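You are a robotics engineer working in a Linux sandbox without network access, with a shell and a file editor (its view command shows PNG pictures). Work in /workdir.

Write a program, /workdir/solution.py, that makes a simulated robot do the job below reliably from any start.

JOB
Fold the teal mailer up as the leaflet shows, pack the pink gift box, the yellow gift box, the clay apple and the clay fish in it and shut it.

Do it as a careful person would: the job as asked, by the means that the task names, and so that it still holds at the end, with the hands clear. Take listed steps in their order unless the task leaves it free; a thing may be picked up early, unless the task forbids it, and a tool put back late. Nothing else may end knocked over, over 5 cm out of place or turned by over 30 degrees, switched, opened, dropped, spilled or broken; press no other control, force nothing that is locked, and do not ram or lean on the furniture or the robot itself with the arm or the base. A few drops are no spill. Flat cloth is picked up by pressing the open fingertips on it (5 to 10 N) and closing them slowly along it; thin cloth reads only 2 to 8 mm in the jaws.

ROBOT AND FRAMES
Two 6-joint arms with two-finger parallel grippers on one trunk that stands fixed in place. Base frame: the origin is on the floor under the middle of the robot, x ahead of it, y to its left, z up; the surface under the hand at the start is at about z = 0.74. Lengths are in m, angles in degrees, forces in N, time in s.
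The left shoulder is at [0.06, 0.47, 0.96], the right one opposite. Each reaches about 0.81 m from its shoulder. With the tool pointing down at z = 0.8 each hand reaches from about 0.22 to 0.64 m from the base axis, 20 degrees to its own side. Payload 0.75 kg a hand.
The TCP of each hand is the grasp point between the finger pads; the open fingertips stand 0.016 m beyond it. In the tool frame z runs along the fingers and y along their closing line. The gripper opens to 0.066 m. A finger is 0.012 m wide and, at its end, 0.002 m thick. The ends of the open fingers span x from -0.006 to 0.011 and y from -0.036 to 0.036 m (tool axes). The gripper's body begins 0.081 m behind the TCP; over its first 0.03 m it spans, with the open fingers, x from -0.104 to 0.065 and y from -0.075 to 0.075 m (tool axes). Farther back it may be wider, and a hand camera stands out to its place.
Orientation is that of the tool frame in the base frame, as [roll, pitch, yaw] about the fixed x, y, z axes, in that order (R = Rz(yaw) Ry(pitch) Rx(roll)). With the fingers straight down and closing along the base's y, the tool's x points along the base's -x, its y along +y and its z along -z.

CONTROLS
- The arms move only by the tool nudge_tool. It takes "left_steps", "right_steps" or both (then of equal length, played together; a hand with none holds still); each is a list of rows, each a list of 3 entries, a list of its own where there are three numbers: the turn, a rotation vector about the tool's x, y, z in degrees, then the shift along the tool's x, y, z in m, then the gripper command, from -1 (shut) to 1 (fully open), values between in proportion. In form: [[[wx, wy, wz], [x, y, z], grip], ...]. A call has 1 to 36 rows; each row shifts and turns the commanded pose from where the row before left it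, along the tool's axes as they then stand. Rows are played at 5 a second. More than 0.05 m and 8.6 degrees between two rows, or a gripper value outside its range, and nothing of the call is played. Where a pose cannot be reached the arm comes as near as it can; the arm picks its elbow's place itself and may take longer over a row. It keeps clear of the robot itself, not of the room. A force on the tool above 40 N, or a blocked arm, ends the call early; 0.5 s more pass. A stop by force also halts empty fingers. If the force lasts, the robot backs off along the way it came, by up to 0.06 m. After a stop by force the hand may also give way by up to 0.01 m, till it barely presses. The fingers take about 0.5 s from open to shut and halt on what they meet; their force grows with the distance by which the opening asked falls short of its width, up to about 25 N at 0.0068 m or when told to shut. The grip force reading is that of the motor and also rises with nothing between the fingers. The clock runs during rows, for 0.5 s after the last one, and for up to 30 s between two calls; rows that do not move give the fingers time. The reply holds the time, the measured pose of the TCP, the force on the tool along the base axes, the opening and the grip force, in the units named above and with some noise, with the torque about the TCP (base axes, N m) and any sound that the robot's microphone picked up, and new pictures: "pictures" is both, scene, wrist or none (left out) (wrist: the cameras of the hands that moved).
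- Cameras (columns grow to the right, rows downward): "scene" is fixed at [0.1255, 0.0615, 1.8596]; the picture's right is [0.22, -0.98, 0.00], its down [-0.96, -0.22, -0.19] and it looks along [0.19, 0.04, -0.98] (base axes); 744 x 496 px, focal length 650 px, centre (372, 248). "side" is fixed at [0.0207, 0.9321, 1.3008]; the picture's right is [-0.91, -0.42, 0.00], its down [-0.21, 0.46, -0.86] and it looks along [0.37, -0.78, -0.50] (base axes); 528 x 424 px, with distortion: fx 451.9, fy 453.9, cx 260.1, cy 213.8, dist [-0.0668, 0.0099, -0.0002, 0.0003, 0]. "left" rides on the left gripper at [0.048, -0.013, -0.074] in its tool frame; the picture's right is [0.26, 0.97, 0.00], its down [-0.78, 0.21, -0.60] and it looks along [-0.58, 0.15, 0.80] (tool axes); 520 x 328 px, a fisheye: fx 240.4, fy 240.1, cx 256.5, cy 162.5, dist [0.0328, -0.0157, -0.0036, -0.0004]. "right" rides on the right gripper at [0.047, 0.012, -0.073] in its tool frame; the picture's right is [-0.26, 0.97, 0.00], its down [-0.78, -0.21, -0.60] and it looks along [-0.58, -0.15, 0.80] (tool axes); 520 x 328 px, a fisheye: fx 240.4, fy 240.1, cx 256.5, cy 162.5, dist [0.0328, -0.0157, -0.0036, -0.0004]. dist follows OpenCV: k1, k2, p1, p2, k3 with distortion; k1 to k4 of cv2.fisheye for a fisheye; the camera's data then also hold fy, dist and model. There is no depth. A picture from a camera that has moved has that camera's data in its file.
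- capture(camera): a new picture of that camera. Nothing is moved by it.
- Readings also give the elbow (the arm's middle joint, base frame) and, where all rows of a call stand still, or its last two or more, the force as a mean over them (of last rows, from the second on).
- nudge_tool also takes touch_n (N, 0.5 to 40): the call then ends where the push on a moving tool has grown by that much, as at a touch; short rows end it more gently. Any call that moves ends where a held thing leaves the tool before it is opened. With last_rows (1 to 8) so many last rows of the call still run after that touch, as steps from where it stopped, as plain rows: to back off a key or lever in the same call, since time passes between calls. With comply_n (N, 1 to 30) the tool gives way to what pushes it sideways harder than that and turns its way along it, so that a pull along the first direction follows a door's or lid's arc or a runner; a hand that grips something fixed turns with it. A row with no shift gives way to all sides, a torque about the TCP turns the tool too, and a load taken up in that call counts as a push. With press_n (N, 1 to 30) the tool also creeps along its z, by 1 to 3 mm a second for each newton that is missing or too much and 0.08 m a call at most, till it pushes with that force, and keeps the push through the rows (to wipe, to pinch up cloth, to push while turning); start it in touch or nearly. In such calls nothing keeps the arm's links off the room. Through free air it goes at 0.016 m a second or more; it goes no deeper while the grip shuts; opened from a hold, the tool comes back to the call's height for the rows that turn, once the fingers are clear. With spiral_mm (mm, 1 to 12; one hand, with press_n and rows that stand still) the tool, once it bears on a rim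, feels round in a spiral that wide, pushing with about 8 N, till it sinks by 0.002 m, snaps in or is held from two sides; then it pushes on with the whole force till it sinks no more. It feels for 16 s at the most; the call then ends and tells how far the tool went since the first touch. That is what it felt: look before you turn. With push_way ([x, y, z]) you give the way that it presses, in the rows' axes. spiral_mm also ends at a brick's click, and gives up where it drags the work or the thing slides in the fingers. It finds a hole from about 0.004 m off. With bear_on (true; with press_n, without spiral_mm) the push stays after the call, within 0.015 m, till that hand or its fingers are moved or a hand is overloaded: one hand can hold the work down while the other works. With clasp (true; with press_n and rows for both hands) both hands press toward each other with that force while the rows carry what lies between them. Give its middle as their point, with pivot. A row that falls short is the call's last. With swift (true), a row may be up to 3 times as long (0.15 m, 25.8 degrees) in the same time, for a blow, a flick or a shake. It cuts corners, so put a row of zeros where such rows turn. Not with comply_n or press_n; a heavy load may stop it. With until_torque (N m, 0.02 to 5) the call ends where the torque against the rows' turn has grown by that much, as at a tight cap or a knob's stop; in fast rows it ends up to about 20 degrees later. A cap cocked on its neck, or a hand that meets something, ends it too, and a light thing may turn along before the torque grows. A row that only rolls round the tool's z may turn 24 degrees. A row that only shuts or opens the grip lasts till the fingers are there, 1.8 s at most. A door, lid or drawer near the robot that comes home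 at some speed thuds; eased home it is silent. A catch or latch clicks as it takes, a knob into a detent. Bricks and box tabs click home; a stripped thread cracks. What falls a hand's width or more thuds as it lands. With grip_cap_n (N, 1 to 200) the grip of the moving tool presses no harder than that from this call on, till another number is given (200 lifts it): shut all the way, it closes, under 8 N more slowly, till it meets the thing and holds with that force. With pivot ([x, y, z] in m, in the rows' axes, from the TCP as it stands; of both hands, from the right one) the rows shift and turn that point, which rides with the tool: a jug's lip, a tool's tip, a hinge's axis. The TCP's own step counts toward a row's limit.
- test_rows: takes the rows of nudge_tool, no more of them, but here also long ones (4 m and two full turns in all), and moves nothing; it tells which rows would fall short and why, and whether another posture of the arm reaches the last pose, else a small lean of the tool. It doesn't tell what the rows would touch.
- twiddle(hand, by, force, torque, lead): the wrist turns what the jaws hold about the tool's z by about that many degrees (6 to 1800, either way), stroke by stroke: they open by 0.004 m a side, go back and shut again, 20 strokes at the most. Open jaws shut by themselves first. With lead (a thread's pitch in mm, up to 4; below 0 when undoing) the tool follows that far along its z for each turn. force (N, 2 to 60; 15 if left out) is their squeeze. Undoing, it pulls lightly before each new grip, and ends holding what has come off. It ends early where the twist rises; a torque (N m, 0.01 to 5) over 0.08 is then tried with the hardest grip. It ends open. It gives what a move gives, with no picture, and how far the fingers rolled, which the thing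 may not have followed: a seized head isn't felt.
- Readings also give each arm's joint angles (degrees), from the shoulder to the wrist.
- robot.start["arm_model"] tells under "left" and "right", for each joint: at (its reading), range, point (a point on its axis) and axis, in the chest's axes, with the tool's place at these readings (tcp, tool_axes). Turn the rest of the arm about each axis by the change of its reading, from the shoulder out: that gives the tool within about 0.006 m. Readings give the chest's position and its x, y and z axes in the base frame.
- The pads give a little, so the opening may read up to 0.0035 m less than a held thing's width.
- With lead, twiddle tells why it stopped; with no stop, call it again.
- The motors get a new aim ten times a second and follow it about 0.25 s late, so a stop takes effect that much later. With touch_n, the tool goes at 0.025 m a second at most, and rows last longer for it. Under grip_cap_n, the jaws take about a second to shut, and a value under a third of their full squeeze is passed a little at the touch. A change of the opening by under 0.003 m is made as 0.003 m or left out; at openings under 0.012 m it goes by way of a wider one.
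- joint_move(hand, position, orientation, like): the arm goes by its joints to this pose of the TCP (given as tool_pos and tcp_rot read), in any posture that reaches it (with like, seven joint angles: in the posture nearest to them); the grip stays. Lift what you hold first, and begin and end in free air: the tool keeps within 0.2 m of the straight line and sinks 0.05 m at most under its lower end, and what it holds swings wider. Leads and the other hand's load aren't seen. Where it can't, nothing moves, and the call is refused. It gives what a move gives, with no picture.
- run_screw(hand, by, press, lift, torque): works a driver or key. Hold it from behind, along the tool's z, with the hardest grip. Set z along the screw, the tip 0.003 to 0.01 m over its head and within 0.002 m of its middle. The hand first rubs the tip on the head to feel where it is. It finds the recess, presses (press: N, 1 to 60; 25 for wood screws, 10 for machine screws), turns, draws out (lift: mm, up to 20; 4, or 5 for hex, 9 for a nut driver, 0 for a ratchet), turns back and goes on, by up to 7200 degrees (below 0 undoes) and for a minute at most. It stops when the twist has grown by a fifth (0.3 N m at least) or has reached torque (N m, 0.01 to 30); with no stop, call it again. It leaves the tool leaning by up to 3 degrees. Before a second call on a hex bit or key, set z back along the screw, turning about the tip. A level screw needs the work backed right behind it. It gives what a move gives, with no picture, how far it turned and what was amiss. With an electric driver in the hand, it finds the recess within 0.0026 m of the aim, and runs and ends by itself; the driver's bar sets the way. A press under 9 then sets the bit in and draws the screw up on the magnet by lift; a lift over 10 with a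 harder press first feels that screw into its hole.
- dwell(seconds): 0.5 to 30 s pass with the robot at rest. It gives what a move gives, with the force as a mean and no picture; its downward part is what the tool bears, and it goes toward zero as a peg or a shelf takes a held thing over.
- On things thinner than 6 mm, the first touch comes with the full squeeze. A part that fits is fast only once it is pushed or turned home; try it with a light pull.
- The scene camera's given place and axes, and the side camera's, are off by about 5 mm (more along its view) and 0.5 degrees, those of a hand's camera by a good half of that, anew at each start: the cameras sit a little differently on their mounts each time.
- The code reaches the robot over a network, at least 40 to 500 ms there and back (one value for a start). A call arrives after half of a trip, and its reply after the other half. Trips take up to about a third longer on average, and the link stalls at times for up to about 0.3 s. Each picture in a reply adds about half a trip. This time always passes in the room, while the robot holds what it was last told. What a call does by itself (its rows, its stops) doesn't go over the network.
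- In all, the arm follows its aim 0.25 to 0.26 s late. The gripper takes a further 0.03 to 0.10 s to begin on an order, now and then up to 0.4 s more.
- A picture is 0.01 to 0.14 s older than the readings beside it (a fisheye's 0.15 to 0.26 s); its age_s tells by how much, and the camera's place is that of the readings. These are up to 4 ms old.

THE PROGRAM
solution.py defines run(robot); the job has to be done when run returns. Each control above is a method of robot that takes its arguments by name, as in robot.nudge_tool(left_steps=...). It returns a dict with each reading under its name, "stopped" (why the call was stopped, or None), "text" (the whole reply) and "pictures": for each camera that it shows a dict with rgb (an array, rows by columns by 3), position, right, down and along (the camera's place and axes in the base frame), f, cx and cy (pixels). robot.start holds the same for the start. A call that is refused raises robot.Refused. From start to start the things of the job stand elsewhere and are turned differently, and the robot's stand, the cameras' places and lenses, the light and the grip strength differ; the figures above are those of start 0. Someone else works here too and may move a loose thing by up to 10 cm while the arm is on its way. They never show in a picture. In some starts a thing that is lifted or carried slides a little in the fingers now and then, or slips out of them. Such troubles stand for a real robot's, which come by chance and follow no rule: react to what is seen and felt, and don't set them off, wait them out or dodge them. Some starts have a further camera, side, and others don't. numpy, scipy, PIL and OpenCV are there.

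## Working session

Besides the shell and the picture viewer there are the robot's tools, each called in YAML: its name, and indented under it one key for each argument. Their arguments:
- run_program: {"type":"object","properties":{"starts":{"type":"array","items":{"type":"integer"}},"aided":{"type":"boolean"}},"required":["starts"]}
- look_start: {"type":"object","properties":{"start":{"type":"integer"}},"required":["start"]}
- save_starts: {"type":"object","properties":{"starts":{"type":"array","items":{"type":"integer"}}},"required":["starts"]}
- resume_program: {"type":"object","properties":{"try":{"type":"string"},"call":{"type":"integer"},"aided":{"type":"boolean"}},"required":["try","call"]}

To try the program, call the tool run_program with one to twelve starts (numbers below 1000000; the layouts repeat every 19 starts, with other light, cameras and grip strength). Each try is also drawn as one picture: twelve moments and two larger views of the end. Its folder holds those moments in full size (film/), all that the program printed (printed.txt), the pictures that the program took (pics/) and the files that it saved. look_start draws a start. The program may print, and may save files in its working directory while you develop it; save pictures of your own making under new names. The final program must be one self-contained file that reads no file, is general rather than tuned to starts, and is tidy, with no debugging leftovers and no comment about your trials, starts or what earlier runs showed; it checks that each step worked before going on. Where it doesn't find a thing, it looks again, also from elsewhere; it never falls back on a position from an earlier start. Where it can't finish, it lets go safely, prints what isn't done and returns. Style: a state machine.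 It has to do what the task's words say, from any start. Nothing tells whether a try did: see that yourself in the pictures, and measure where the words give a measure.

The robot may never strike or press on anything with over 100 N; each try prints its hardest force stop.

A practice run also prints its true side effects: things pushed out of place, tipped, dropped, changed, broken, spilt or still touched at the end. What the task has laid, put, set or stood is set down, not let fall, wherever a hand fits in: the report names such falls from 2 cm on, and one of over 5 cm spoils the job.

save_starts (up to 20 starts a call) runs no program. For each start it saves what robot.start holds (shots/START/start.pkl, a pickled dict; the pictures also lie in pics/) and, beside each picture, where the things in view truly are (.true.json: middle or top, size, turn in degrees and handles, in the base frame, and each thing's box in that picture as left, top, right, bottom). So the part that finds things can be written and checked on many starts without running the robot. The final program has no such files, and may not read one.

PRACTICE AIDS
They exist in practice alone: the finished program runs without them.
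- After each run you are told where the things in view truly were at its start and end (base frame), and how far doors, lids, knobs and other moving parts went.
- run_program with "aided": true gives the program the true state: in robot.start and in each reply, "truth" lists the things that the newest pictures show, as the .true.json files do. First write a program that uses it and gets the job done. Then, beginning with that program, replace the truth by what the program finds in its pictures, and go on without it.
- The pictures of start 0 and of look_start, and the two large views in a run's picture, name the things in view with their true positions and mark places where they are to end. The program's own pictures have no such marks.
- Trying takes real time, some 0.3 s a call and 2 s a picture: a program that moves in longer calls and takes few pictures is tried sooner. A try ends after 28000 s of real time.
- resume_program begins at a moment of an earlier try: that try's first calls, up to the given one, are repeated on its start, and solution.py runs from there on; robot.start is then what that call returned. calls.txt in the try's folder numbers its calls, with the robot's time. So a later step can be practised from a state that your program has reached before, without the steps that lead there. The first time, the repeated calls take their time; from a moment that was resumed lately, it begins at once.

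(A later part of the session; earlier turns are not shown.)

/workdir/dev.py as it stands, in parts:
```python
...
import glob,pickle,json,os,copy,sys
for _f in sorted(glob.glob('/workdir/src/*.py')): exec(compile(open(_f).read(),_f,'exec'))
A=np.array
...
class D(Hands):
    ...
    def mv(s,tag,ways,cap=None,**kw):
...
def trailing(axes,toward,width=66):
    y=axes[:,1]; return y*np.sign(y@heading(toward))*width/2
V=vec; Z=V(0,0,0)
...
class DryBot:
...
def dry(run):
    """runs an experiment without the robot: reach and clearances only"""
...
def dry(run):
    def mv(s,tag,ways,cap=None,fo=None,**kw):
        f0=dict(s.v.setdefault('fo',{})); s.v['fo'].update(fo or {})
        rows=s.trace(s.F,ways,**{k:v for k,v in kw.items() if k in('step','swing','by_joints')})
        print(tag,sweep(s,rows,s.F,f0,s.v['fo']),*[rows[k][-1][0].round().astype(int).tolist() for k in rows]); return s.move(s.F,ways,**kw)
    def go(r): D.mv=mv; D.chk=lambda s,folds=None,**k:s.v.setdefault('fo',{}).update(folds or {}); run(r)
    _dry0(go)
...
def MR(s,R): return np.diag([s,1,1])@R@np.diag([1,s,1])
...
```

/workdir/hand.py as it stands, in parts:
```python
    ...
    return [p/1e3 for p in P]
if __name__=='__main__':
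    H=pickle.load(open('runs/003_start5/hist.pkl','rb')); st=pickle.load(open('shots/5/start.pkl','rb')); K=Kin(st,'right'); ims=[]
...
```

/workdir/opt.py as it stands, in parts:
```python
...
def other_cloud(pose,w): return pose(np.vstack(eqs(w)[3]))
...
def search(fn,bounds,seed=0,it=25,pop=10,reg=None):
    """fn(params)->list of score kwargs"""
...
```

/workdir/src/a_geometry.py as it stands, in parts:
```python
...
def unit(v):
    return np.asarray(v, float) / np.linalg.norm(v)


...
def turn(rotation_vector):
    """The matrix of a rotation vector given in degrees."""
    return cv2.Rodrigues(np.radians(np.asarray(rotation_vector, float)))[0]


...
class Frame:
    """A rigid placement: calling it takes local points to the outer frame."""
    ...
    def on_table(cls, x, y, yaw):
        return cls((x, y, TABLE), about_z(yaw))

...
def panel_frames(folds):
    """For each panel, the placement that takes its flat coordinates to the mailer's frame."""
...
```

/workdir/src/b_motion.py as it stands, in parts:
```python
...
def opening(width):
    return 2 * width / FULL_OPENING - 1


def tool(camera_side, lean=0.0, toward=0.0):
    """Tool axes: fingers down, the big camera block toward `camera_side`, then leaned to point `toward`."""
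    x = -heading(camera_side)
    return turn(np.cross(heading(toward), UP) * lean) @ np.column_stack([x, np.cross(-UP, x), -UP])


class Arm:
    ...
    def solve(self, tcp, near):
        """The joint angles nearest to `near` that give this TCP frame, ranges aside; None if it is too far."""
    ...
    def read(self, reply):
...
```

```bash
cd /workdir; cat > solution.py <<'E'
import sys; sys.path.insert(0,'/workdir')
from dev import *
def run(robot):
    d=D(robot,14,('034',147)); d.re(); d.v['fo']={'front':70,'lid':15,'back':76,**{f'{a} {b} ear':90 for a in('left','right') for b in('front','back')}}
    for s in(1,):
        S=V(s,1,1); nm=SIDES[s]; cam=nm+' scene'
        def fo(o,a=0): return {nm+' outer':o,nm+' top':a/2,nm+' inner':a/2}
        def on(o,a,u,z=0):
            f=panel_frames({'right outer':o,'right top':a/2,'right inner':a/2})['right inner']; return f(V(u,-3,z)),f.axes
        def way(p,lean,tilt,w,finger,push):
            R=turn([tilt,0,0])@tool(270,lean,180)
            return Way(S*(p+finger*trailing(R,180,w)),MR(s,R),opening(w),S*push)
        def edge(o,radial,tang,back=0,up=2):
            p,A_=on(o,0,INNER_END+back,1.5); tilt=np.interp(o,[20,60],[0,22]); R=turn([tilt,0,0])@tool(270,8,180)
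            return way(p+R[:,2]*up,8,tilt,66,1,A_@V(-radial,0,tang))
        def roll(a,w,finger,F=4,lean=5,u=194):
            p,A_=on(90,a,u); return way(p-A_[:,2],lean,22,w,finger,A_[:,2]*F)
        d.mv('a',{-s:[Way(S*V(-240,-30,130),MR(s,tool(250,24,70)),opening(56))],s:[way(V(235,-3,120),8,0,66,1,Z)]},by_joints=True)
        d.mv('b',{-s:[Way(S*V(-48,0,100))]})
        d.mv('dn',{-s:[Way(S*V(-48,12,20)),Way(S*V(-48,14,5),push=V(0,0,-5))],s:[edge(0,0,0,10,-15),edge(0,0,-2,10)]},step=20)
        d.press(-s,V(0,0,-20))
        d.mv('in',{s:[edge(0,0,-2),edge(0,8,-2),Way(),Way()]},step=4,cap=nm)
        d.mv('lift',{s:[edge(.5,8,0),edge(10,8,1.6),edge(20,7,1.6)]},step=3,cap=nm,fo=fo(20))
        d.mv('lift',{s:[edge(30,5,1.6),edge(45,3,1.6,0,6)]},step=5,cap=nm,fo=fo(45))
        d.mv('lift',{s:[edge(60,1,1.6,0,12),edge(75,0,2,0,18)]},step=8,fo=fo(75))
        d.mv('lift',{s:[roll(0,66,1,2)]},step=8,cap=cam,fo=fo(90))
        d.mv('roll',{s:[roll(25,66,1),roll(50,60,1)]},step=6,cap=nm,fo=fo(90,50))
        d.mv('roll',{s:[roll(75,40,1),roll(90,25,1),roll(100,0,1),Way()]},step=6,cap=nm+' side',fo=fo(90,100))
        w=lambda a:98-on(90,a,194)[0][0]
        d.mv('open',{s:[roll(100,w(100),-1),Way()]},step=5)
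        for A_ in((115,130),(145,160),(170,180)):
            d.mv('down',{s:[roll(a,w(a),-1,lean=0) for a in A_]},step=4,cap=nm,fo=fo(90,A_[-1]))
        d.mv('squeeze',{s:[way(V(90,-3,24),0,22,0,0,Z),Way(),Way(),Way()]},cap=nm+' side')
        d.mv('rel',{s:[Way(grip=opening(30)),Way(),Way(),way(V(90,-25,90),0,22,30,0,Z)]},cap=nm+' side scene')
if __name__=='__main__': dry(run)
E
python3 solution.py | sed 's/[LR].fin[+-]1\/B:-[01]@[0-9]*//g' | cut -c1-170
```

```text
a  [24] [46, -2, 133, -21, 29, -138] [38, 14, 108, 8, 53, -146]
b  [8] [60, 28, 94, -23, 41, -124]
dn L.fin-1/lbe:-8@7 L.root-1/lfe:4@7 [8] [59, 40, 94, -30, 30, -117] [39, 30, 111, 11, 35, -149]
press L.fin-1/lbe:-8@2 L.root-1/lfe:4@3 [4] [59, 40, 94, -30, 30, -117]
in L.fin-1/lbe:-8@0 R.fin+1/ri:-1@5 L.root-1/lfe:4@0 [7] [41, 31, 109, 11, 35, -148]
lift L.fin-1/lbe:-8@0 R.fin+1/ri:-2@12 L.root-1/lfe:4@0 [17] [41, 26, 107, 9, 42, -145]
lift L.fin-1/lbe:-8@0 R.fin+1/ri:-2@10 L.root-1/lfe:4@0 [12] [50, 19, 110, -9, 36, -125]
lift L.fin-1/lbe:-8@0 R.fin+1/ri:-2@6 L.root-1/lfe:4@0 [9] [57, 23, 101, -22, 39, -109]
lift L.fin-1/lbe:-8@0 R.fin+1/ri:-2@0 L.root-1/lfe:4@0 [5] [60, 27, 94, -23, 46, -106]
roll L.fin-1/lbe:-8@0 R.fin+1/ri:-0@4 R.fin-1/hand:2@6 R.rail/hand:3@6 L.root-1/lfe:4@0 R.rail2/hand:5@6 [7] [62, 33, 87, -23, 48, -105]
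roll L.fin-1/lbe:-8@0 R.fin-1/hand:-5@4 R.fin+1/ri:-3@6 R.fin-1/ri:-2@6 R.rail/hand:1@3 L.root-1/lfe:4@0 R.rail2/hand:5@0 [10] [61, 33, 93, -26, 41, -102]
open L.fin-1/lbe:-8@0 R.fin+1/ri:-3@2 R.fin+1/ro:-1@4 L.root-1/lfe:4@0 [7] [59, 31, 98, -27, 38, -102]
down L.fin-1/lbe:-8@0 R.rail/hand:1@5 L.root-1/lfe:4@0 [6] [61, 35, 95, -29, 43, -100]
down L.fin-1/lbe:-8@0 R.rail/hand:0@1 R.rail2/hand:3@3 L.root-1/lfe:4@0 [6] [60, 35, 96, -30, 41, -98]
down L.fin-1/lbe:-8@0 R.rail/hand:4@2 L.root-1/lfe:4@0 R.rail2/hand:5@0 [3] [60, 35, 98, -31, 40, -98]
squeeze L.fin-1/lbe:-8@0 R.fin-1/ri:-5@4 R.fin-1/rt:-5@1 R.fin+1/ro:-5@1 R.rail/hand:2@4 L.root-1/lfe:4@0 [5] [60, 36, 98, -31, 39, -97]
rel L.fin-1/lbe:-8@0 R.fin-1/ri:-5@0 R.fin+1/ro:-5@0 R.rail/hand:2@2 L.root-1/lfe:4@0 [7] [62, 26, 99, -27, 47, -101]
```

```bash
cd /workdir; cat > /tmp/o3.py <<'E'
import sys; sys.path.insert(0,'/workdir')
from opt import *
Mf=Frame.on_table(368,0,-90)
fo={'front':76,'back':84,'lid':12,**{f'{a} {b} ear':90 for a in('left','right') for b in('front','back')},'left outer':90,'left top':90,'left inner':90}
R=turn([22,0,0])@tool(270,5,180)
oc=np.vstack([other_cloud(Frame(V(u,-3,z),R),w) for u,z,w in((60,98,60),(35,85,60),(40,70,25),(52,62,0),(75,45,40),(90,22,12))])
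for seed in(0,1,2):
    def fn(x): return [dict(M=Mf,side=-1,tip=V(x[3],x[4],4),R=tool(x[0],x[1],x[2]),w=0,folds=fo,touch=('base',),other=oc,room=13,froom=6,ground=True)]
    search(fn,[(-190,130),(0,45),(-60,90),(-60,10),(-25,25)],seed=seed,it=25,pop=8,reg=lambda x:abs(x[4])*.3-x[3]*.3)
for seed in(0,1):
    def fn(x): return [dict(M=Mf,side=-1,tip=V(x[2],x[3],4),R=tool(x[0],x[1],x[0]+180),w=x[4],folds=fo,touch=('base',),other=oc,room=13,froom=6,ground=True)]
    search(fn,[(130,230),(0,45),(-60,10),(-35,35),(24,66)],seed=seed,it=20,pop=8,reg=lambda x:(66-x[4])*.1)
E
time python3 /tmp/o3.py
```

```text
best [-178, 28, 17, -23, -23] 263.5
    249 [54, 38, 100, 30, 17, 119] {'fin+1/card': 4, 'root+1/card': 9, 'fin-1/card': 4, 'root-1/card': 9, 'rail/card': 9, 'fin+1/touch': -1, 'fish/hand': 2}
best [-121, 20, 36, -39, -14] 275.2
    259 [56, 38, 97, -1, 25, -154] {'root+1/card': 12, 'fin-1/card': -5, 'root-1/card': 4, 'rail/hand': 10, 'fish/hand': 13, 'wrist/hand': 13}
best [-179, 29, 7, -20, -23] 258.4
    246 [52, 39, 98, 40, 22, 108] {'fin+1/card': 4, 'root+1/card': 9, 'fin-1/card': 4, 'root-1/card': 9, 'rail/card': 9, 'rail2/card': 13, 'fish/hand': 2}
best [180, 30, -20, -28, 25] 243.4
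    239 [51, 40, 98, 47, 26, 100] {'fin+1/card': 4, 'root+1/card': 7, 'fin-1/card': 4, 'root-1/card': 7, 'rail/card': 10, 'rail2/card': 11, 'fish/hand': 4}
best [228, 29, -58, 14, 59] 248.6
    248 [55, 37, 104, -28, 13, -141] {'fin+1/card': 4, 'root+1/card': 8, 'fin-1/card': -7, 'root-1/card': 11, 'rail/card': 8, 'fish/card': 11, 'fin+1/touch': -1, 'fin-1/touch': -2}
real	0m13.089s
user	0m25.393s
sys	0m0.045s
```

```bash
cd /workdir; python3 - <<'E'
s=open('solution.py').read()
a=s.index("        def edge("); b=s.index("if __name__")
s=s[:a]+'''        def edge(o,radial,tang,back=0,up=2,w=66,lean=8):
            p,A_=on(o,0,INNER_END+back,1.5); tilt=np.interp(o,[20,60],[0,20]); R=turn([tilt,0,0])@tool(270,lean,180)
            return way(p+R[:,2]*up,lean,tilt,w,1,A_@V(-radial,0,tang))
        def roll(a,w,finger,F=4,lean=5,u=194):
            p,A_=on(90,a,u); return way(p-A_[:,2]*(1+2*(finger<0)*0),lean,20,w,finger,A_[:,2]*F)
        d.mv('a',{-s:[Way(S*V(-240,-30,130),MR(s,tool(270,12,0)),SHUT)],s:[way(V(235,-3,120),8,0,66,1,Z)]},by_joints=True)
        d.mv('b',{-s:[Way(S*V(-55,-14,100))]})
        d.mv('dn',{-s:[Way(S*V(-42,-12,20)),Way(S*V(-40,-12,3),push=V(0,0,-5))],s:[edge(0,0,0,10,-15),edge(0,0,-2,10)]},step=20)
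        d.press(-s,V(0,0,-20))
        d.mv('in',{s:[edge(0,0,-2),edge(0,8,-2),Way(),Way()]},step=4,cap=nm)
        d.mv('lift',{s:[edge(.5,8,0),edge(10,8,1.6),edge(20,7,1.6)]},step=3,cap=nm,fo=fo(20))
        d.mv('lift',{s:[edge(30,5,1.6),edge(45,3,1.6,0,6)]},step=5,cap=nm,fo=fo(45))
        d.mv('lift',{s:[edge(60,1,1.6,0,12,45,14),edge(70,0,2,0,18,30,18)]},step=8,fo=fo(70))
        d.mv('lift',{s:[roll(0,28,1,2,25)]},step=8,cap=cam,fo=fo(90))
        d.mv('roll',{s:[roll(25,28,1,4,28),roll(50,28,1,4,28)]},step=6,cap=nm,fo=fo(90,50))
        d.mv('roll',{s:[roll(75,28,1,4,24),roll(90,25,1,4,18),roll(100,0,1,4,12),Way()]},step=6,cap=nm+' side',fo=fo(90,100))
        w=lambda a:100-on(90,a,194)[0][0]
        d.mv('open',{s:[roll(100,w(100),-1,4,12),Way()]},step=5)
        d.mv('down',{s:[roll(a,w(a),-1,lean=5) for a in(110,120)]},step=4,cap=nm,fo=fo(90,120))
        d.mv('leave',{-s:[Way(S*V(-42,-12,8),push=Z),Way(S*V(-58,-14,85)),Way(S*V(-120,-20,100))]},cap=nm)
        for A_ in((130,140),(150,160),(170,180)):
            d.mv('down',{s:[roll(a,w(a),-1,lean=0) for a in A_]},step=4,cap=nm,fo=fo(90,A_[-1]))
        d.mv('squeeze',{s:[way(V(90,-3,24),0,20,0,0,Z),Way(),Way(),Way()]},cap=nm+' side')
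        d.mv('rel',{s:[Way(grip=opening(30)),Way(),Way(),way(V(90,-25,90),0,20,30,0,Z)]},cap=nm+' side scene')
'''+s[b:]
open('solution.py','w').write(s)
E
python3 solution.py | sed 's/[LR].fin[+-]1\/B:-[01]@[0-9]*//g' | cut -c1-170
```

```text
a  [22] [34, 5, 120, 13, 49, -155] [38, 14, 108, 8, 53, -146]
b  [8] [52, 30, 87, 9, 54, -133]
dn  [8] [53, 43, 86, 11, 43, -135] [39, 30, 111, 11, 35, -149]
press  [4] [53, 43, 86, 11, 43, -135]
in R.fin+1/ri:-1@5 [7] [41, 31, 109, 11, 35, -148]
lift R.fin+1/ri:-2@12 [17] [41, 26, 107, 9, 42, -145]
lift R.fin+1/ri:-2@10 [12] [49, 20, 109, -7, 37, -127]
lift R.fin+1/ri:-3@4 [6] [51, 17, 113, -8, 24, -126]
lift R.fin+1/ri:-2@0 [6] [52, 18, 112, 3, 18, -135]
roll R.fin+1/ri:-0@5 [7] [53, 23, 109, 8, 15, -139]
roll R.fin+1/ri:-4@5 [10] [58, 31, 98, -20, 32, -109]
open R.fin+1/ro:-4@4 R.fin+1/ri:-3@3 [7] [57, 29, 103, -20, 28, -109]
down R.rail/hand:0@4 R.rail2/hand:4@4 [5] [59, 32, 98, -24, 37, -105]
leave R.rail/hand:0@0 R.rail2/hand:3@2 [8] [47, 22, 102, 11, 48, -140]
down  [5] [60, 35, 94, -26, 43, -103]
down  [5] [59, 36, 96, -26, 41, -102]
down  [3] [59, 35, 97, -27, 40, -101]
squeeze R.fin-1/ri:-5@4 R.fin-1/rt:-5@1 R.fin+1/ro:-5@2 [5] [59, 36, 97, -27, 40, -101]
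rel R.fin-1/ri:-5@0 R.fin+1/ro:-5@0 [7] [62, 26, 98, -24, 48, -104]
```

```bash
cd /workdir; sed -i 's/roll(0,28,1,2,25)/roll(0,28,1,2,20)/; s/roll(25,28,1,4,28),roll(50,28,1,4,28)/roll(25,28,1,4,22),roll(50,28,1,4,22)/; s/roll(75,28,1,4,24)/roll(75,28,1,4,20)/; s/lean=5) for a in(110,120)/lean=12) for a in(110,120)/' solution.py;  python3 solution.py | grep -o 'hand:[-0-9]*'
```

```text
(no output)
```

resume_program:
  try: "034_start14"
  call: 147
  aided: true

```text
start 14: the program ran to its end; ended at 402 s after 37 calls; force stops 0; side effects: none; picture: runs/035_start14/film.png
truly, at the start (base frame, m): teal mailer middle [0.339, 0.064, 0.741], turned -83.0 degrees; pink gift box middle [0.525, -0.199, 0.749], turned 72.0 degrees; teal mailer inside top [0.343, 0.064, 0.743], turned -83.0 degrees; yellow gift box middle [0.371, -0.387, 0.749], turned -4.0 degrees; clay apple middle [0.308, 0.327, 0.749], turned -77.0 degrees; clay fish middle [0.536, 0.374, 0.75], turned 1.0 degrees; teal mailer left back ear middle [0.413, 0.189, 0.741], turned to 0.0 degrees (shut 90.0, open 0.0); teal mailer left inner wall middle [0.318, 0.251, 0.741], turned to 0.0 degrees (shut 90.0, open 0.0); teal mailer left wall top middle [0.321, 0.219, 0.741], turned to 0.0 degrees (shut 90.0, open 0.0); teal mailer left outer wall middle [0.325, 0.186, 0.741], turned to -0.0 degrees (shut 90.0, open 0.0); teal mailer left lid wing middle [0.503, 0.187, 0.741], turned to 0.0 degrees (shut 90.0, open 0.0); teal mailer right front ear middle [0.266, -0.062, 0.741], turned to -0.0 degrees (shut 90.0, open 0.0); teal mailer right outer wall middle [0.353, -0.059, 0.741], turned to -0.0 degrees (shut 90.0, open 0.0); teal mailer right wall top middle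 [0.357, -0.091, 0.741], turned to 0.0 degrees (shut 90.0, open 0.0); teal mailer back wall middle [0.427, 0.074, 0.741], turned to -0.0 degrees (shut 90.0, open 0.0); teal mailer right inner wall middle [0.36, -0.123, 0.741], turned to 0.0 degrees (shut 90.0, open 0.0)
truly, at the end (base frame, m): teal mailer middle [0.364, 0.009, 0.741], turned -89.0 degrees; pink gift box middle [0.527, -0.182, 0.749], turned 73.0 degrees; teal mailer inside top [0.368, 0.009, 0.743], turned -89.0 degrees; yellow gift box middle [0.371, -0.387, 0.749], turned -4.0 degrees; clay apple middle [0.308, 0.327, 0.749], turned -77.0 degrees; clay fish middle [0.536, 0.374, 0.75], turned 1.0 degrees; teal mailer right front ear middle [0.321, -0.084, 0.777], turned to 86.3 degrees (shut 90.0, open 0.0); teal mailer left front ear middle [0.318, 0.098, 0.777], turned to 89.3 degrees (shut 90.0, open 0.0); teal mailer left lid wing middle [0.434, 0.114, 0.857], turned to 0.0 degrees (shut 90.0, open 0.0); teal mailer right back ear middle [0.407, -0.083, 0.775], turned to 84.5 degrees (shut 90.0, open 0.0); teal mailer right lid wing middle [0.437, -0.094, 0.857], turned to 1.4 degrees (shut 90.0, open 0.0); teal mailer left back ear middle [0.403, 0.099, 0.775], turned to 91.3 degrees (shut 90.0, open 0.0); teal mailer right outer wall middle [0.366, -0.114, 0.742], turned to 0.0 degrees (shut 90.0, open 0.0); teal mailer left outer wall middle [0.362, 0.132, 0.742], turned to 0.1 degrees (shut 90.0, open 0.0); teal mailer left wall top middle [0.362, 0.164, 0.742], turned to 0.5 degrees (shut 90.0, open 0.0); teal mailer right wall top middle [0.367, -0.147, 0.742], turned to 7.3 degrees (shut 90.0, open 0.0)
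truly, parts that move: teal mailer left back ear turns from 90 (shut) to 0 (open) degrees: 0 at the start, -1.4 to 153.4 on the way, 91.3 at the end; teal mailer left inner wall turns from 90 (shut) to 0 (open) degrees: 0 at the start, 0 to 0 on the way, -0 at the end; teal mailer left wall top turns from 90 (shut) to 0 (open) degrees: 0 at the start, 0 to 0.6 on the way, 0.5 at the end; teal mailer left outer wall turns from 90 (shut) to 0 (open) degrees: -0 at the start, -0 to 0.1 on the way, 0.1 at the end; teal mailer left lid wing turns from 90 (shut) to 0 (open) degrees: 0 at the start, 0 to 0 on the way, 0 at the end; teal mailer right front ear turns from 90 (shut) to 0 (open) degrees: -0 at the start, -0.7 to 149.6 on the way, 86.3 at the end; teal mailer right outer wall turns from 90 (shut) to 0 (open) degrees: -0 at the start, -0 to 2.3 on the way, 0 at the end; teal mailer right wall top turns from 90 (shut) to 0 (open) degrees: 0 at the start, 0 to 23.2 on the way, 7.3 at the end
```

```bash
cd /workdir; ./lg "" 220 | grep -v '^      R'; ./pv right 4 0.7
```

```text
/workdir/runs/035_start14
148 a L[-241,-31,129] e[-1,-1,-1] F[1,0,-2] w0 R[203,-4,123] e[0,-1,-2] F[1,-1,-2] w65  
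149 b L[-58,-14,99] e[-3,0,-1] F[-6,-5,-2] w0  
150 dn L[-42,-11,4] e[-2,1,1] F[-6,-4,7] w0 R[192,-4,4] e[0,-1,0] F[2,-1,3] w65  
151 press L[-42,-11,4] e[0,0,0] F[-4,-3,21] w0  
152 in R[188,-2,4] e[5,1,0] F[13,-2,8] w66 | M[370,-1,741] y-90 t0 K=75 F=70 lbe=91 lfe=89 rbe=94 rfe=88  
154 lift R[173,-2,49] e[-3,1,3] F[8,-3,0] w66 | M[370,-1,741] y-90 t0 K=75 F=70 lbe=91 lfe=89 rbe=94 rfe=88 ri=18 ro=2 rt=23  
156 lift R[140,-5,90] e[-7,-2,3] F[-1,1,0] w65 | M[370,-1,741] y-90 t0 K=75 F=70 lbe=91 lfe=89 rbe=94 rfe=88 rt=7 rw=1  
158 lift R[110,-1,108] e[-5,-2,3] F[-2,1,-2] w30  
159 lift R[80,-8,109] e[-3,-3,2] F[-3,1,-1] w30 | M[370,-1,741] y-90 t0 K=75 F=70 lbe=91 lfe=89 L=16 rbe=94 rfe=88 rw=1  
162 roll R[51,-9,94] e[-1,-4,-2] F[2,-1,-1] w30 | M[370,-1,741] y-90 t0 K=75 F=70 lbe=91 lfe=89 L=16 rbe=94 rfe=88 rw=1  
164 roll R[59,-2,56] e[6,1,-5] F[5,-2,0] w0 | M[370,-1,741] y-90 t0 K=75 F=70 lbe=91 lfe=89 L=16 rbe=94 rfe=88 rw=1  
167 open R[80,0,52] e[4,1,-5] F[-3,2,-2] w47  
168 down R[83,2,40] e[6,3,-4] F[-2,2,-2] w44 | M[370,-1,741] y-90 t0 K=75 F=70 lbe=91 lfe=89 rbe=94 rfe=88 rt=7 rw=1  
170 leave L[-118,-18,99] e[2,2,-1] F[3,2,-2] w0 | M[370,0,741] y-90 t0 K=75 F=70 lbe=91 lfe=89 rbe=94 rfe=88 rt=7 rw=1  
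172 down R[92,-1,31] e[11,2,-7] F[3,-2,-2] w36 | M[370,0,741] y-90 t0 F=70 lbe=91 lfe=89 rbe=94 rfe=88 ri=4 rt=7 rw=1  
174 down R[93,3,26] e[8,6,-3] F[-5,3,-2] w27 | M[370,0,741] y-90 t0 F=70 lbe=91 lfe=89 rbe=94 rfe=88 ri=4 rt=7 rw=1  
176 down R[99,4,23] e[8,7,-3] F[-1,1,-2] w16 | M[370,0,741] y-90 t0 lbe=91 lfe=89 rbe=91 rfe=88 ri=4 rt=7 rw=1  
178 squeeze R[91,-1,23] e[1,2,-1] F[3,-1,-1] w2 | M[364,8,742] y-89 t0 lbe=91 lfe=89 rbe=85 rfe=86 ri=4 rt=7 rw=1  
181 rel R[90,-23,90] e[0,2,0] F[-1,1,-1] w30 | M[364,9,741] y-89 t0 lbe=91 lfe=89 rbe=84 rfe=86 rt=7 rw=1  
```

View /workdir/view/right.png

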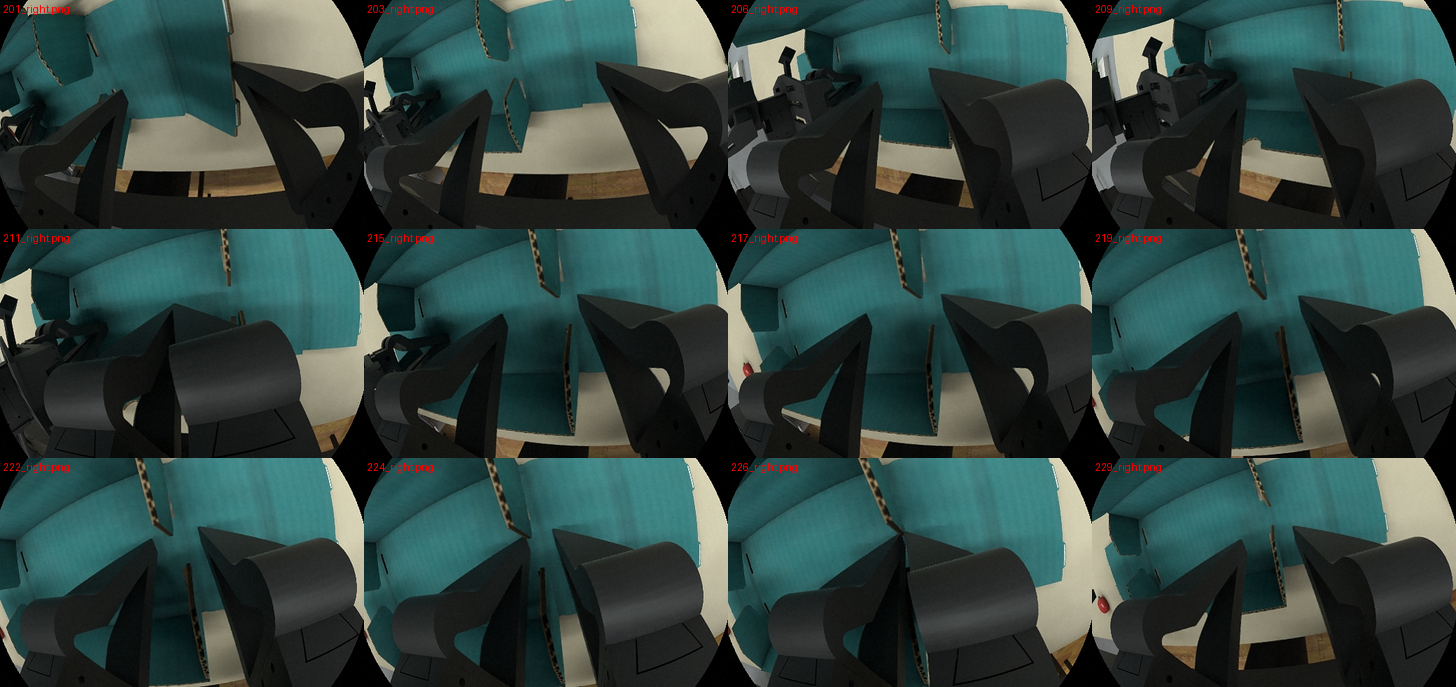

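```bash
cd /workdir; python3 - <<'E'
s=open('solution.py').read()
s=s.replace("('034',147)","('035',155)").replace("d.re(); d.v['fo']","d.F=Frame.on_table(370,-1,-90); d.v['fo']")
a=s.index("        def edge("); b=s.index("        def roll(")
s=s[:a]+'''        def edge(o,a,radial,tang,back=0,up=2,w=66,lean=8):
            p,A_=on(o,a,INNER_END+back,0); tilt=np.interp(o,[20,60],[0,20]); R=turn([tilt,0,0])@tool(270,lean,180)
            r=unit(p-V(OUTER_HINGE,-3,0)); return way(p+R[:,2]*up,lean,tilt,w,1,-r*radial+V(-r[2],0,r[0])*tang)
'''+s[b:]
a=s.index("        d.mv('a',"); b=s.index("        d.mv('lift',{s:[roll(0")
s=s[:a]+'''        d.mv('dig',{s:[edge(0,50,8,0,0,6,lean=12),edge(0,62,6,0,0,10,lean=15)]},step=3,cap=nm,fo=fo(0,62))
        d.mv('off',{s:[edge(0,40,0,0,0,12,lean=20),way(V(222,-3,2),30,0,66,1,Z),way(V(220,-3,0),30,0,66,1,-UP*2)]},step=6,cap=nm,fo=fo(0,20))
        d.mv('in',{s:[way(V(203,-3,0),30,0,66,1,-UP*2)]},step=4,cap=nm)
        d.mv('lift',{s:[edge(o,35,0,1.6,0,22,lean=30) for o in(0,10,20)]},step=6,cap=nm,fo=fo(20,35))
        d.mv('lift',{s:[edge(o,35,0,1.6,0,22,w,lean=l) for o,w,l in((32,55,28),(45,40,25))]},step=6,cap=nm,fo=fo(45,35))
        d.mv('lift',{s:[roll(35,28,1,2,22,o=o) for o in(55,70)]},step=8,cap=nm,fo=fo(70,35))
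'''+s[b:]
s=s.replace("u=194):\n            p,A_=on(90,a,u)","u=194,o=90):\n            p,A_=on(o,a,u)")
s=s.replace("roll(0,28,1,2,20)]},step=8,cap=cam,fo=fo(90))","roll(35,28,1,3,22)]},step=8,cap=cam,fo=fo(90,35))").replace("roll(25,28,1,4,22),","")
open('solution.py','w').write(s)
E
python3 solution.py | sed 's/[LR].fin[+-]1\/B:-[01]@[0-9]*//g' | cut -c1-150
```

```text
dig R.fin+1/ri:-3@8 [10] [41, 25, 108, 18, 39, -153]Traceback (most recent call last):
  File "/workdir/solution.py", line 35, in <module>
    if __name__=='__main__': dry(run)
                             ~~~^^^^^
  File "/workdir/dev.py", line 168, in dry
    _dry0(go)
    ~~~~~^^^^
  File "/workdir/dev.py", line 119, in dry
    run(DryBot())
    ~~~^^^^^^^^^^
  File "/workdir/dev.py", line 167, in go
    def go(r): D.mv=mv; D.chk=lambda s,folds=None,**k:s.v.setdefault('fo',{}).update(folds or {}); run(r)
                                                                                                   ~~~^^^
  File "/workdir/solution.py", line 19, in run
    d.mv('off',{s:[edge(0,40,0,0,0,12,lean=20),way(V(222,-3,2),30,0,66,1,Z),way(V(220,-3,0),30,0,66,1,-UP*2)]},step=6,cap=nm,fo=fo(0,20))
    ~~~~^^^^^^^^^^^^^^^^^^^^^^^^^^^^^^^^^^^^^^^^^^^^^^^^^^^^^^^^^^^^^^^^^^^^^^^^^^^^^^^^^^^^^^^^^^^^^^^^^^^^^^^^^^^^^^^^^^^^^^^^^^^^^^^^^
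  File "/workdir/dev.py", line 165, in mv
    rows=s.trace(s.F,ways,**{k:v for k,v in kw.items() if k in('step','swing','by_joints')})
  File "/workdir/src/b_motion.py", line 154, in trace
    raise Trouble(f"the {arm.name} hand cannot pass {tip.round()}")
dev.Trouble: the right hand cannot pass [ 367. -177.  772.]
```

resume_program:
  try: "035_start14"
  call: 155
  aided: true

```text
start 14: the program crashed; ended at 367 s after 2 calls; force stops 0; side effects: mailer is still touched; mailer right inner is still touched; picture: runs/036_start14/film.png
truly, at the start (base frame, m): teal mailer middle [0.339, 0.064, 0.741], turned -83.0 degrees; pink gift box middle [0.525, -0.199, 0.749], turned 72.0 degrees; teal mailer inside top [0.343, 0.064, 0.743], turned -83.0 degrees; yellow gift box middle [0.371, -0.387, 0.749], turned -4.0 degrees; clay apple middle [0.308, 0.327, 0.749], turned -77.0 degrees; clay fish middle [0.536, 0.374, 0.75], turned 1.0 degrees; teal mailer left back ear middle [0.413, 0.189, 0.741], turned to 0.0 degrees (shut 90.0, open 0.0); teal mailer left inner wall middle [0.318, 0.251, 0.741], turned to 0.0 degrees (shut 90.0, open 0.0); teal mailer left wall top middle [0.321, 0.219, 0.741], turned to 0.0 degrees (shut 90.0, open 0.0); teal mailer left outer wall middle [0.325, 0.186, 0.741], turned to -0.0 degrees (shut 90.0, open 0.0); teal mailer left lid wing middle [0.503, 0.187, 0.741], turned to 0.0 degrees (shut 90.0, open 0.0); teal mailer right front ear middle [0.266, -0.062, 0.741], turned to -0.0 degrees (shut 90.0, open 0.0); teal mailer right outer wall middle [0.353, -0.059, 0.741], turned to -0.0 degrees (shut 90.0, open 0.0); teal mailer right wall top middle [0.357, -0.091, 0.741], turned to 0.0 degrees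 (shut 90.0, open 0.0); teal mailer back wall middle [0.427, 0.074, 0.741], turned to -0.0 degrees (shut 90.0, open 0.0); teal mailer right inner wall middle [0.36, -0.123, 0.741], turned to 0.0 degrees (shut 90.0, open 0.0)
truly, at the end (base frame, m): teal mailer middle [0.371, 0.0, 0.741], turned -90.0 degrees; pink gift box middle [0.527, -0.182, 0.749], turned 73.0 degrees; teal mailer inside top [0.375, 0.0, 0.743], turned -90.0 degrees; yellow gift box middle [0.371, -0.387, 0.749], turned -4.0 degrees; clay apple middle [0.308, 0.327, 0.749], turned -77.0 degrees; clay fish middle [0.536, 0.374, 0.75], turned 1.0 degrees; teal mailer right inner wall middle [0.372, -0.169, 0.77], turned to 60.1 degrees (shut 90.0, open 0.0); teal mailer left front ear middle [0.326, 0.09, 0.777], turned to 89.3 degrees (shut 90.0, open 0.0); teal mailer left back ear middle [0.411, 0.09, 0.775], turned to 91.3 degrees (shut 90.0, open 0.0); teal mailer front wall middle [0.302, -0.001, 0.769], turned to 69.8 degrees (shut 90.0, open 0.0); teal mailer left outer wall middle [0.37, 0.123, 0.742], turned to 0.0 degrees (shut 90.0, open 0.0); teal mailer right wall top middle [0.372, -0.156, 0.742], turned to 10.5 degrees (shut 90.0, open 0.0); teal mailer right outer wall middle [0.372, -0.123, 0.741], turned to -0.1 degrees (shut 90.0, open 0.0); teal mailer right front ear middle [0.327, -0.091, 0.777], turned to 87.7 degrees (shut 90.0, open 0.0); teal mailer right back ear middle [0.412, -0.088, 0.775], turned to 94.1 degrees (shut 90.0, open 0.0); teal mailer back wall middle [0.437, 0.001, 0.77], turned to 75.4 degrees (shut 90.0, open 0.0)
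truly, parts that move: teal mailer left back ear turns from 90 (shut) to 0 (open) degrees: 0 at the start, 0 to 91.3 on the way, 91.3 at the end; teal mailer left inner wall turns from 90 (shut) to 0 (open) degrees: 0 at the start, 0 to 0 on the way, -0 at the end; teal mailer left wall top turns from 90 (shut) to 0 (open) degrees: 0 at the start, 0 to 0.5 on the way, 0.5 at the end; teal mailer left outer wall turns from 90 (shut) to 0 (open) degrees: -0 at the start, -0 to -0 on the way, 0 at the end; teal mailer left lid wing turns from 90 (shut) to 0 (open) degrees: 0 at the start, 0 to 0 on the way, 0 at the end; teal mailer right front ear turns from 90 (shut) to 0 (open) degrees: -0 at the start, -0 to 87.7 on the way, 87.7 at the end; teal mailer right outer wall turns from 90 (shut) to 0 (open) degrees: -0 at the start, -0.1 to 2.3 on the way, -0.1 at the end; teal mailer right wall top turns from 90 (shut) to 0 (open) degrees: 0 at the start, 0 to 23.2 on the way, 10.5 at the end
Traceback (most recent call last):
  File "solution.py", line 19, in run
    d.mv('off',{s:[edge(0,40,0,0,0,12,lean=20),way(V(222,-3,2),30,0,66,1,Z),way(V(220,-3,0),30,0,66,1,-UP*2)]},step=6,cap=nm,fo=fo(0,20))
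    ~~~~^^^^^^^^^^^^^^^^^^^^^^^^^^^^^^^^^^^^^^^^^^^^^^^^^^^^^^^^^^^^^^^^^^^^^^^^^^^^^^^^^^^^^^^^^^^^^^^^^^^^^^^^^^^^^^^^^^^^^^^^^^^^^^^^^
  File "/workdir/dev.py", line 171, in _mv
    s.v.setdefault('fo',{}).update(fo or {}); return _mv0(s,tag,ways,**kw)
                                                     ~~~~^^^^^^^^^^^^^^^^^
  File "/workdir/dev.py", line 84, in mv
    ok=s.move(s.F,ways,**kw)
  File "/workdir/src/b_motion.py", line 160, in move
    rows = self.trace(frame, ways, step, swing, by_joints)
  File "/workdir/src/b_motion.py", line 154, in trace
    raise Trouble(f"the {arm.name} hand cannot pass {tip.round()}")
dev.Trouble: the right hand cannot pass [ 367. -177.  772.]
```

```bash
cd /workdir; ./lg "" 220 | grep -v '^      R' | sed 's/l[bf]e=[0-9]* //g'; ./pv right 4 0.7
```

```text
/workdir/runs/036_start14
156 dig R[148,-2,64] e[-3,1,11] F[10,-6,14] w66 | M[371,0,741] y-90 t0 K=75 F=70 rbe=94 rfe=88 ri=60 rt=10  
  File "/workdir/src/b_motion.py", line 160, in move
    rows = self.trace(frame, ways, step, swing, by_joints)
  File "/workdir/src/b_motion.py", line 154, in trace
    raise Trouble(f"the {arm.name} hand cannot pass {tip.round()}")
dev.Trouble: the right hand cannot pass [ 367. -177.  772.]
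```

View /workdir/view/right.png

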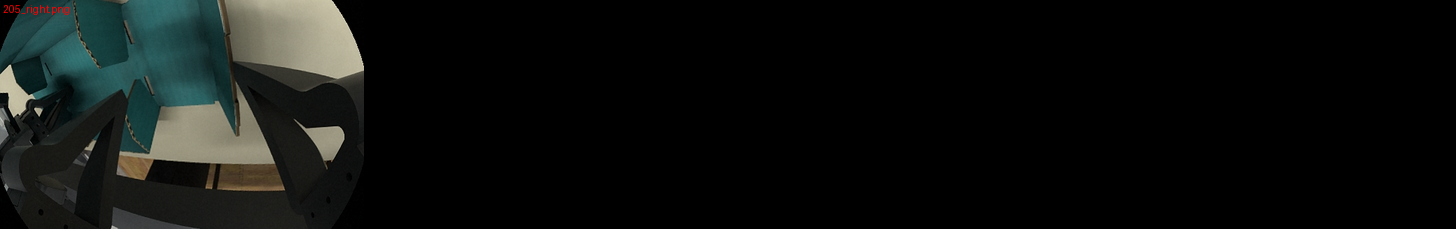

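```bash
cd /workdir; python3 - <<'E'
s=open('solution.py').read()
s=s.replace("('035',155)","('036',157)")
a=s.index("        d.mv('dig',"); b=s.index("        d.mv('roll',{s:[roll(50")
s=s[:a]+'''        d.v['fo'].update(fo(0,62))
        d.mv('off',{s:[edge(0,45,0,0,4,0,lean=12),edge(0,30,0,0,12,0,lean=12)]},step=6,cap=nm,fo=fo(0,30))
        d.mv('off',{s:[way(V(228,-3,20),25,20,66,1,Z),way(V(222,-3,6),40,20,66,1,Z)]},step=10)
        d.mv('in',{s:[way(V(200,-3,8),40,20,66,1,Z),roll(45,66,1,2,40,190,0)]},step=5,cap=nm,fo=fo(0,45))
        d.mv('lift',{s:[roll(45,w,1,2,l,190,o) for o,w,l in((10,66,40),(20,55,40))]},step=6,cap=nm,fo=fo(20,45))
        d.mv('lift',{s:[roll(45,w,1,2,l,190,o) for o,w,l in((32,45,35),(45,35,30))]},step=6,cap=nm,fo=fo(45,45))
        d.mv('lift',{s:[roll(45,w,1,2,l,192,o) for o,w,l in((60,30,25),(75,30,22))]},step=6,cap=nm,fo=fo(75,45))
'''+s[b:]
open('solution.py','w').write(s)
E
python3 solution.py | sed 's/[LR].fin[+-]1\/B:-[01]@[0-9]*//g' | cut -c1-150
```

```text
off R.fin+1/ri:-0@0 [9] [38, 24, 112, 16, 38, -154]Traceback (most recent call last):
  File "/workdir/solution.py", line 35, in <module>
    if __name__=='__main__': dry(run)
                             ~~~^^^^^
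  File "/workdir/dev.py", line 168, in dry
    _dry0(go)
    ~~~~~^^^^
  File "/workdir/dev.py", line 119, in dry
    run(DryBot())
    ~~~^^^^^^^^^^
  File "/workdir/dev.py", line 167, in go
    def go(r): D.mv=mv; D.chk=lambda s,folds=None,**k:s.v.setdefault('fo',{}).update(folds or {}); run(r)
                                                                                                   ~~~^^^
  File "/workdir/solution.py", line 20, in run
    d.mv('off',{s:[way(V(228,-3,20),25,20,66,1,Z),way(V(222,-3,6),40,20,66,1,Z)]},step=10)
    ~~~~^^^^^^^^^^^^^^^^^^^^^^^^^^^^^^^^^^^^^^^^^^^^^^^^^^^^^^^^^^^^^^^^^^^^^^^^^^^^^^^^^^
  File "/workdir/dev.py", line 165, in mv
    rows=s.trace(s.F,ways,**{k:v for k,v in kw.items() if k in('step','swing','by_joints')})
  File "/workdir/src/b_motion.py", line 154, in trace
    raise Trouble(f"the {arm.name} hand cannot pass {tip.round()}")
dev.Trouble: the right hand cannot pass [ 363. -196.  776.]
```

```bash
cd /workdir; cat > /tmp/q.py <<'E'
import sys; sys.path.insert(0,'/workdir')
from opt import *
Mf=Frame.on_table(368,0,-90)
for p in(V(195,-3,25),V(150,-3,70),V(100,-3,100),V(50,-3,80)):
  for be in(0,20):
    print(p,be,end=': ')
    for la in(8,20,30,40,50):
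        R=turn([be,0,0])@tool(90,la,180); q=ARM[1].solve(Mf@Frame(p,R)@Frame(-TIP),vec(0,0,0,0,90,0)); print(la,q[3:].round().astype(int).tolist(),end=' ')
    print()
E
python3 /tmp/q.py
```

```text
[195.  -3.  25.] 0: 8 [10, 38, 31] 20 [34, 31, 5] 30 [58, 31, -22] 40 [78, 37, -45] 50 [89, 46, -60] 
[195.  -3.  25.] 20: 8 [-31, 17, 73] 20 [63, 3, -26] 30 [-60, -16, 92] 40 [-59, -31, 85] 50 [118, 45, -99] 
[150.  -3.  70.] 0: 8 [8, 48, 38] 20 [26, 38, 20] 30 [47, 34, -3] 40 [69, 36, -27] 50 [86, 43, -46] 
[150.  -3.  70.] 20: 8 [-22, 28, 67] 20 [2, 13, 41] 30 [79, 11, -40] 40 [110, 23, -75] 50 [116, 37, -86] 
[100.  -3. 100.] 0: 8 [6, 56, 45] 20 [21, 44, 30] 30 [39, 37, 12] 40 [61, 36, -12] 50 [82, 40, -34] 
[100.  -3. 100.] 20: 8 [-19, 38, 67] 20 [-6, 22, 52] 30 [36, 12, 9] 40 [94, 17, -53] 50 [113, 30, -75] 
[50. -3. 80.] 0: 8 [6, 58, 49] 20 [19, 44, 36] 30 [37, 36, 18] 40 [62, 33, -7] 50 [86, 36, -32] 
[50. -3. 80.] 20: 8 [-20, 41, 71] 20 [-10, 23, 60] 30 [23, 11, 26] 40 [98, 14, -52] 50 [-60, -27, 103] 
```

```bash
cd /workdir; cat > solution.py <<'E'
import sys; sys.path.insert(0,'/workdir')
from dev import *
def run(robot):
    d=D(robot,14,('036',157)); d.F=Frame.on_table(370,-1,-90); d.v['fo']={'front':70,'lid':15,'back':76,**{f'{a} {b} ear':90 for a in('left','right') for b in('front','back')}}
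    for s in(1,):
        S=V(s,1,1); nm=SIDES[s]; cam=nm+' scene'; CS=270
        def fo(o,a=0): return {nm+' outer':o,nm+' top':a/2,nm+' inner':a/2}
        def on(o,a,u,z=0):
            f=panel_frames({'right outer':o,'right top':a/2,'right inner':a/2})['right inner']; return f(V(u,-3,z)),f.axes
        def way(p,lean,tilt,w,finger,push):
            R=turn([tilt,0,0])@tool(CS,lean,180)
            return Way(S*(p+finger*trailing(R,180,w)),MR(s,R),opening(w),S*push)
        def roll(a,w,finger,F=4,lean=5,u=194,o=90,tilt=20):
            p,A_=on(o,a,u); return way(p-A_[:,2],lean,tilt,w,finger,A_[:,2]*F)
        d.v['fo'].update(fo(0,62))
        d.mv('off',{s:[way(V(205,-3,45),12,0,66,1,Z),way(V(225,-3,35),12,0,66,1,Z),way(V(280,-3,100),8,0,66,1,Z)]},step=10,cap=nm,fo=fo(0,30))
        CS=90
        d.mv('turn',{s:[way(V(270,-3,80),30,0,66,1,Z)]},by_joints=True)
        d.mv('dn',{s:[way(V(230,-3,20),40,0,66,1,Z),way(V(222,-3,6),40,0,66,1,Z)]},step=15)
        up=lambda o,w,l,F=2:roll(45,w,1,F,l,186,o,0)
        d.mv('in',{s:[way(V(200,-3,8),40,0,66,1,Z),up(0,66,40)]},step=5,cap=nm,fo=fo(0,45))
        d.mv('lift',{s:[up(10,66,40),up(20,66,40)]},step=6,cap=nm,fo=fo(20,45))
        d.mv('lift',{s:[up(32,55,40),up(45,45,40)]},step=6,cap=nm,fo=fo(45,45))
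        d.mv('lift',{s:[up(60,40,45),up(75,40,50)]},step=6,cap=nm,fo=fo(75,45))
        d.mv('back',{s:[up(50,40,45,0),up(25,66,40,0),way(V(230,-3,70),30,0,66,1,Z),way(V(270,-3,100),20,0,66,1,Z)]},step=12,cap=nm,fo=fo(40,25))
        CS=270
        d.mv('turn',{s:[way(V(250,-3,130),10,20,66,1,Z)]},by_joints=True)
        d.mv('dn',{s:[way(V(190,-3,120),10,20,66,1,Z),way(V(185,-3,62),10,20,66,1,Z)]},step=15,cap=nm)
        d.mv('lift',{s:[roll(35,w,1,2,l,190,o) for o,w,l in((50,50,14),(62,35,18),(75,30,20))]},step=6,cap=nm,fo=fo(75,35))
        d.mv('lift',{s:[roll(35,28,1,3,22)]},step=8,cap=nm,fo=fo(90,35))
        d.mv('roll',{s:[roll(50,28,1,4,22)]},step=6,cap=nm,fo=fo(90,50))
        d.mv('roll',{s:[roll(75,28,1,4,20),roll(90,25,1,4,18),roll(100,0,1,4,12),Way()]},step=6,cap=nm+' side',fo=fo(90,100))
        w=lambda a:100-on(90,a,194)[0][0]
        d.mv('open',{s:[roll(100,w(100),-1,4,12),Way()]},step=5)
        d.mv('down',{s:[roll(a,w(a),-1,lean=12) for a in(110,120)]},step=4,cap=nm,fo=fo(90,120))
        d.mv('leave',{-s:[Way(S*V(-42,-12,8),push=Z),Way(S*V(-58,-14,85)),Way(S*V(-120,-20,100))]},cap=nm)
        for A_ in((130,140),(150,160),(170,180)):
            d.mv('down',{s:[roll(a,w(a),-1,lean=0) for a in A_]},step=4,cap=nm,fo=fo(90,A_[-1]))
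        d.mv('squeeze',{s:[way(V(90,-3,24),0,20,0,0,Z),Way(),Way(),Way()]},cap=nm+' side')
        d.mv('rel',{s:[Way(grip=opening(30)),Way(),Way(),way(V(90,-25,90),0,20,30,0,Z)]},cap=nm+' side scene')
if __name__=='__main__': dry(run)
E
python3 solution.py 2>&1| sed 's/[LR].fin[+-]1\/B:-[01]@[0-9]*//g' | cut -c1-150 | tail -22
```

```text
off R.fin+1/ri:-0@0 [16] [32, 12, 115, 9, 49, -154]
turn  [28] [21, 13, 124, 45, 41, -13]
dn  [8] [23, 28, 123, 77, 37, -44]
in R.fin-1/ri:-2@10 [11] [30, 27, 119, 74, 35, -35]
lift R.fin-1/ri:-2@0 [7] [31, 24, 118, 68, 36, -26]
lift  [7] [34, 22, 115, 64, 36, -18]
lift  [9] [35, 25, 114, 81, 39, -31]
back R.fin+1/ri:-3@7 [18] [27, 11, 119, 26, 45, 9]
turn  [29] [43, 3, 124, -11, 32, -130]
dn  [10] [51, 19, 117, -21, 24, -113]
lift  [16] [53, 20, 110, -8, 22, -124]
lift R.fin+1/ri:-1@3 [5] [54, 22, 106, -6, 22, -124]
roll R.fin+1/ri:-0@2 [3] [55, 24, 105, -7, 22, -123]
roll R.fin+1/ri:-4@5 [10] [58, 31, 98, -19, 31, -109]
open R.fin+1/ro:-4@4 R.fin+1/ri:-3@3 [7] [56, 29, 103, -20, 28, -110]
down  [5] [56, 30, 104, -21, 26, -109]
leave  [8] [47, 22, 101, 11, 48, -140]
down  [5] [59, 35, 95, -26, 43, -103]
down  [5] [59, 35, 96, -26, 41, -102]
down  [3] [59, 35, 97, -27, 40, -102]
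squeeze R.fin-1/ri:-5@4 R.fin+1/ro:-5@1 [5] [59, 36, 97, -27, 40, -101]
rel R.fin-1/ri:-5@0 R.fin+1/ro:-5@0 [7] [61, 26, 99, -24, 48, -104]
```

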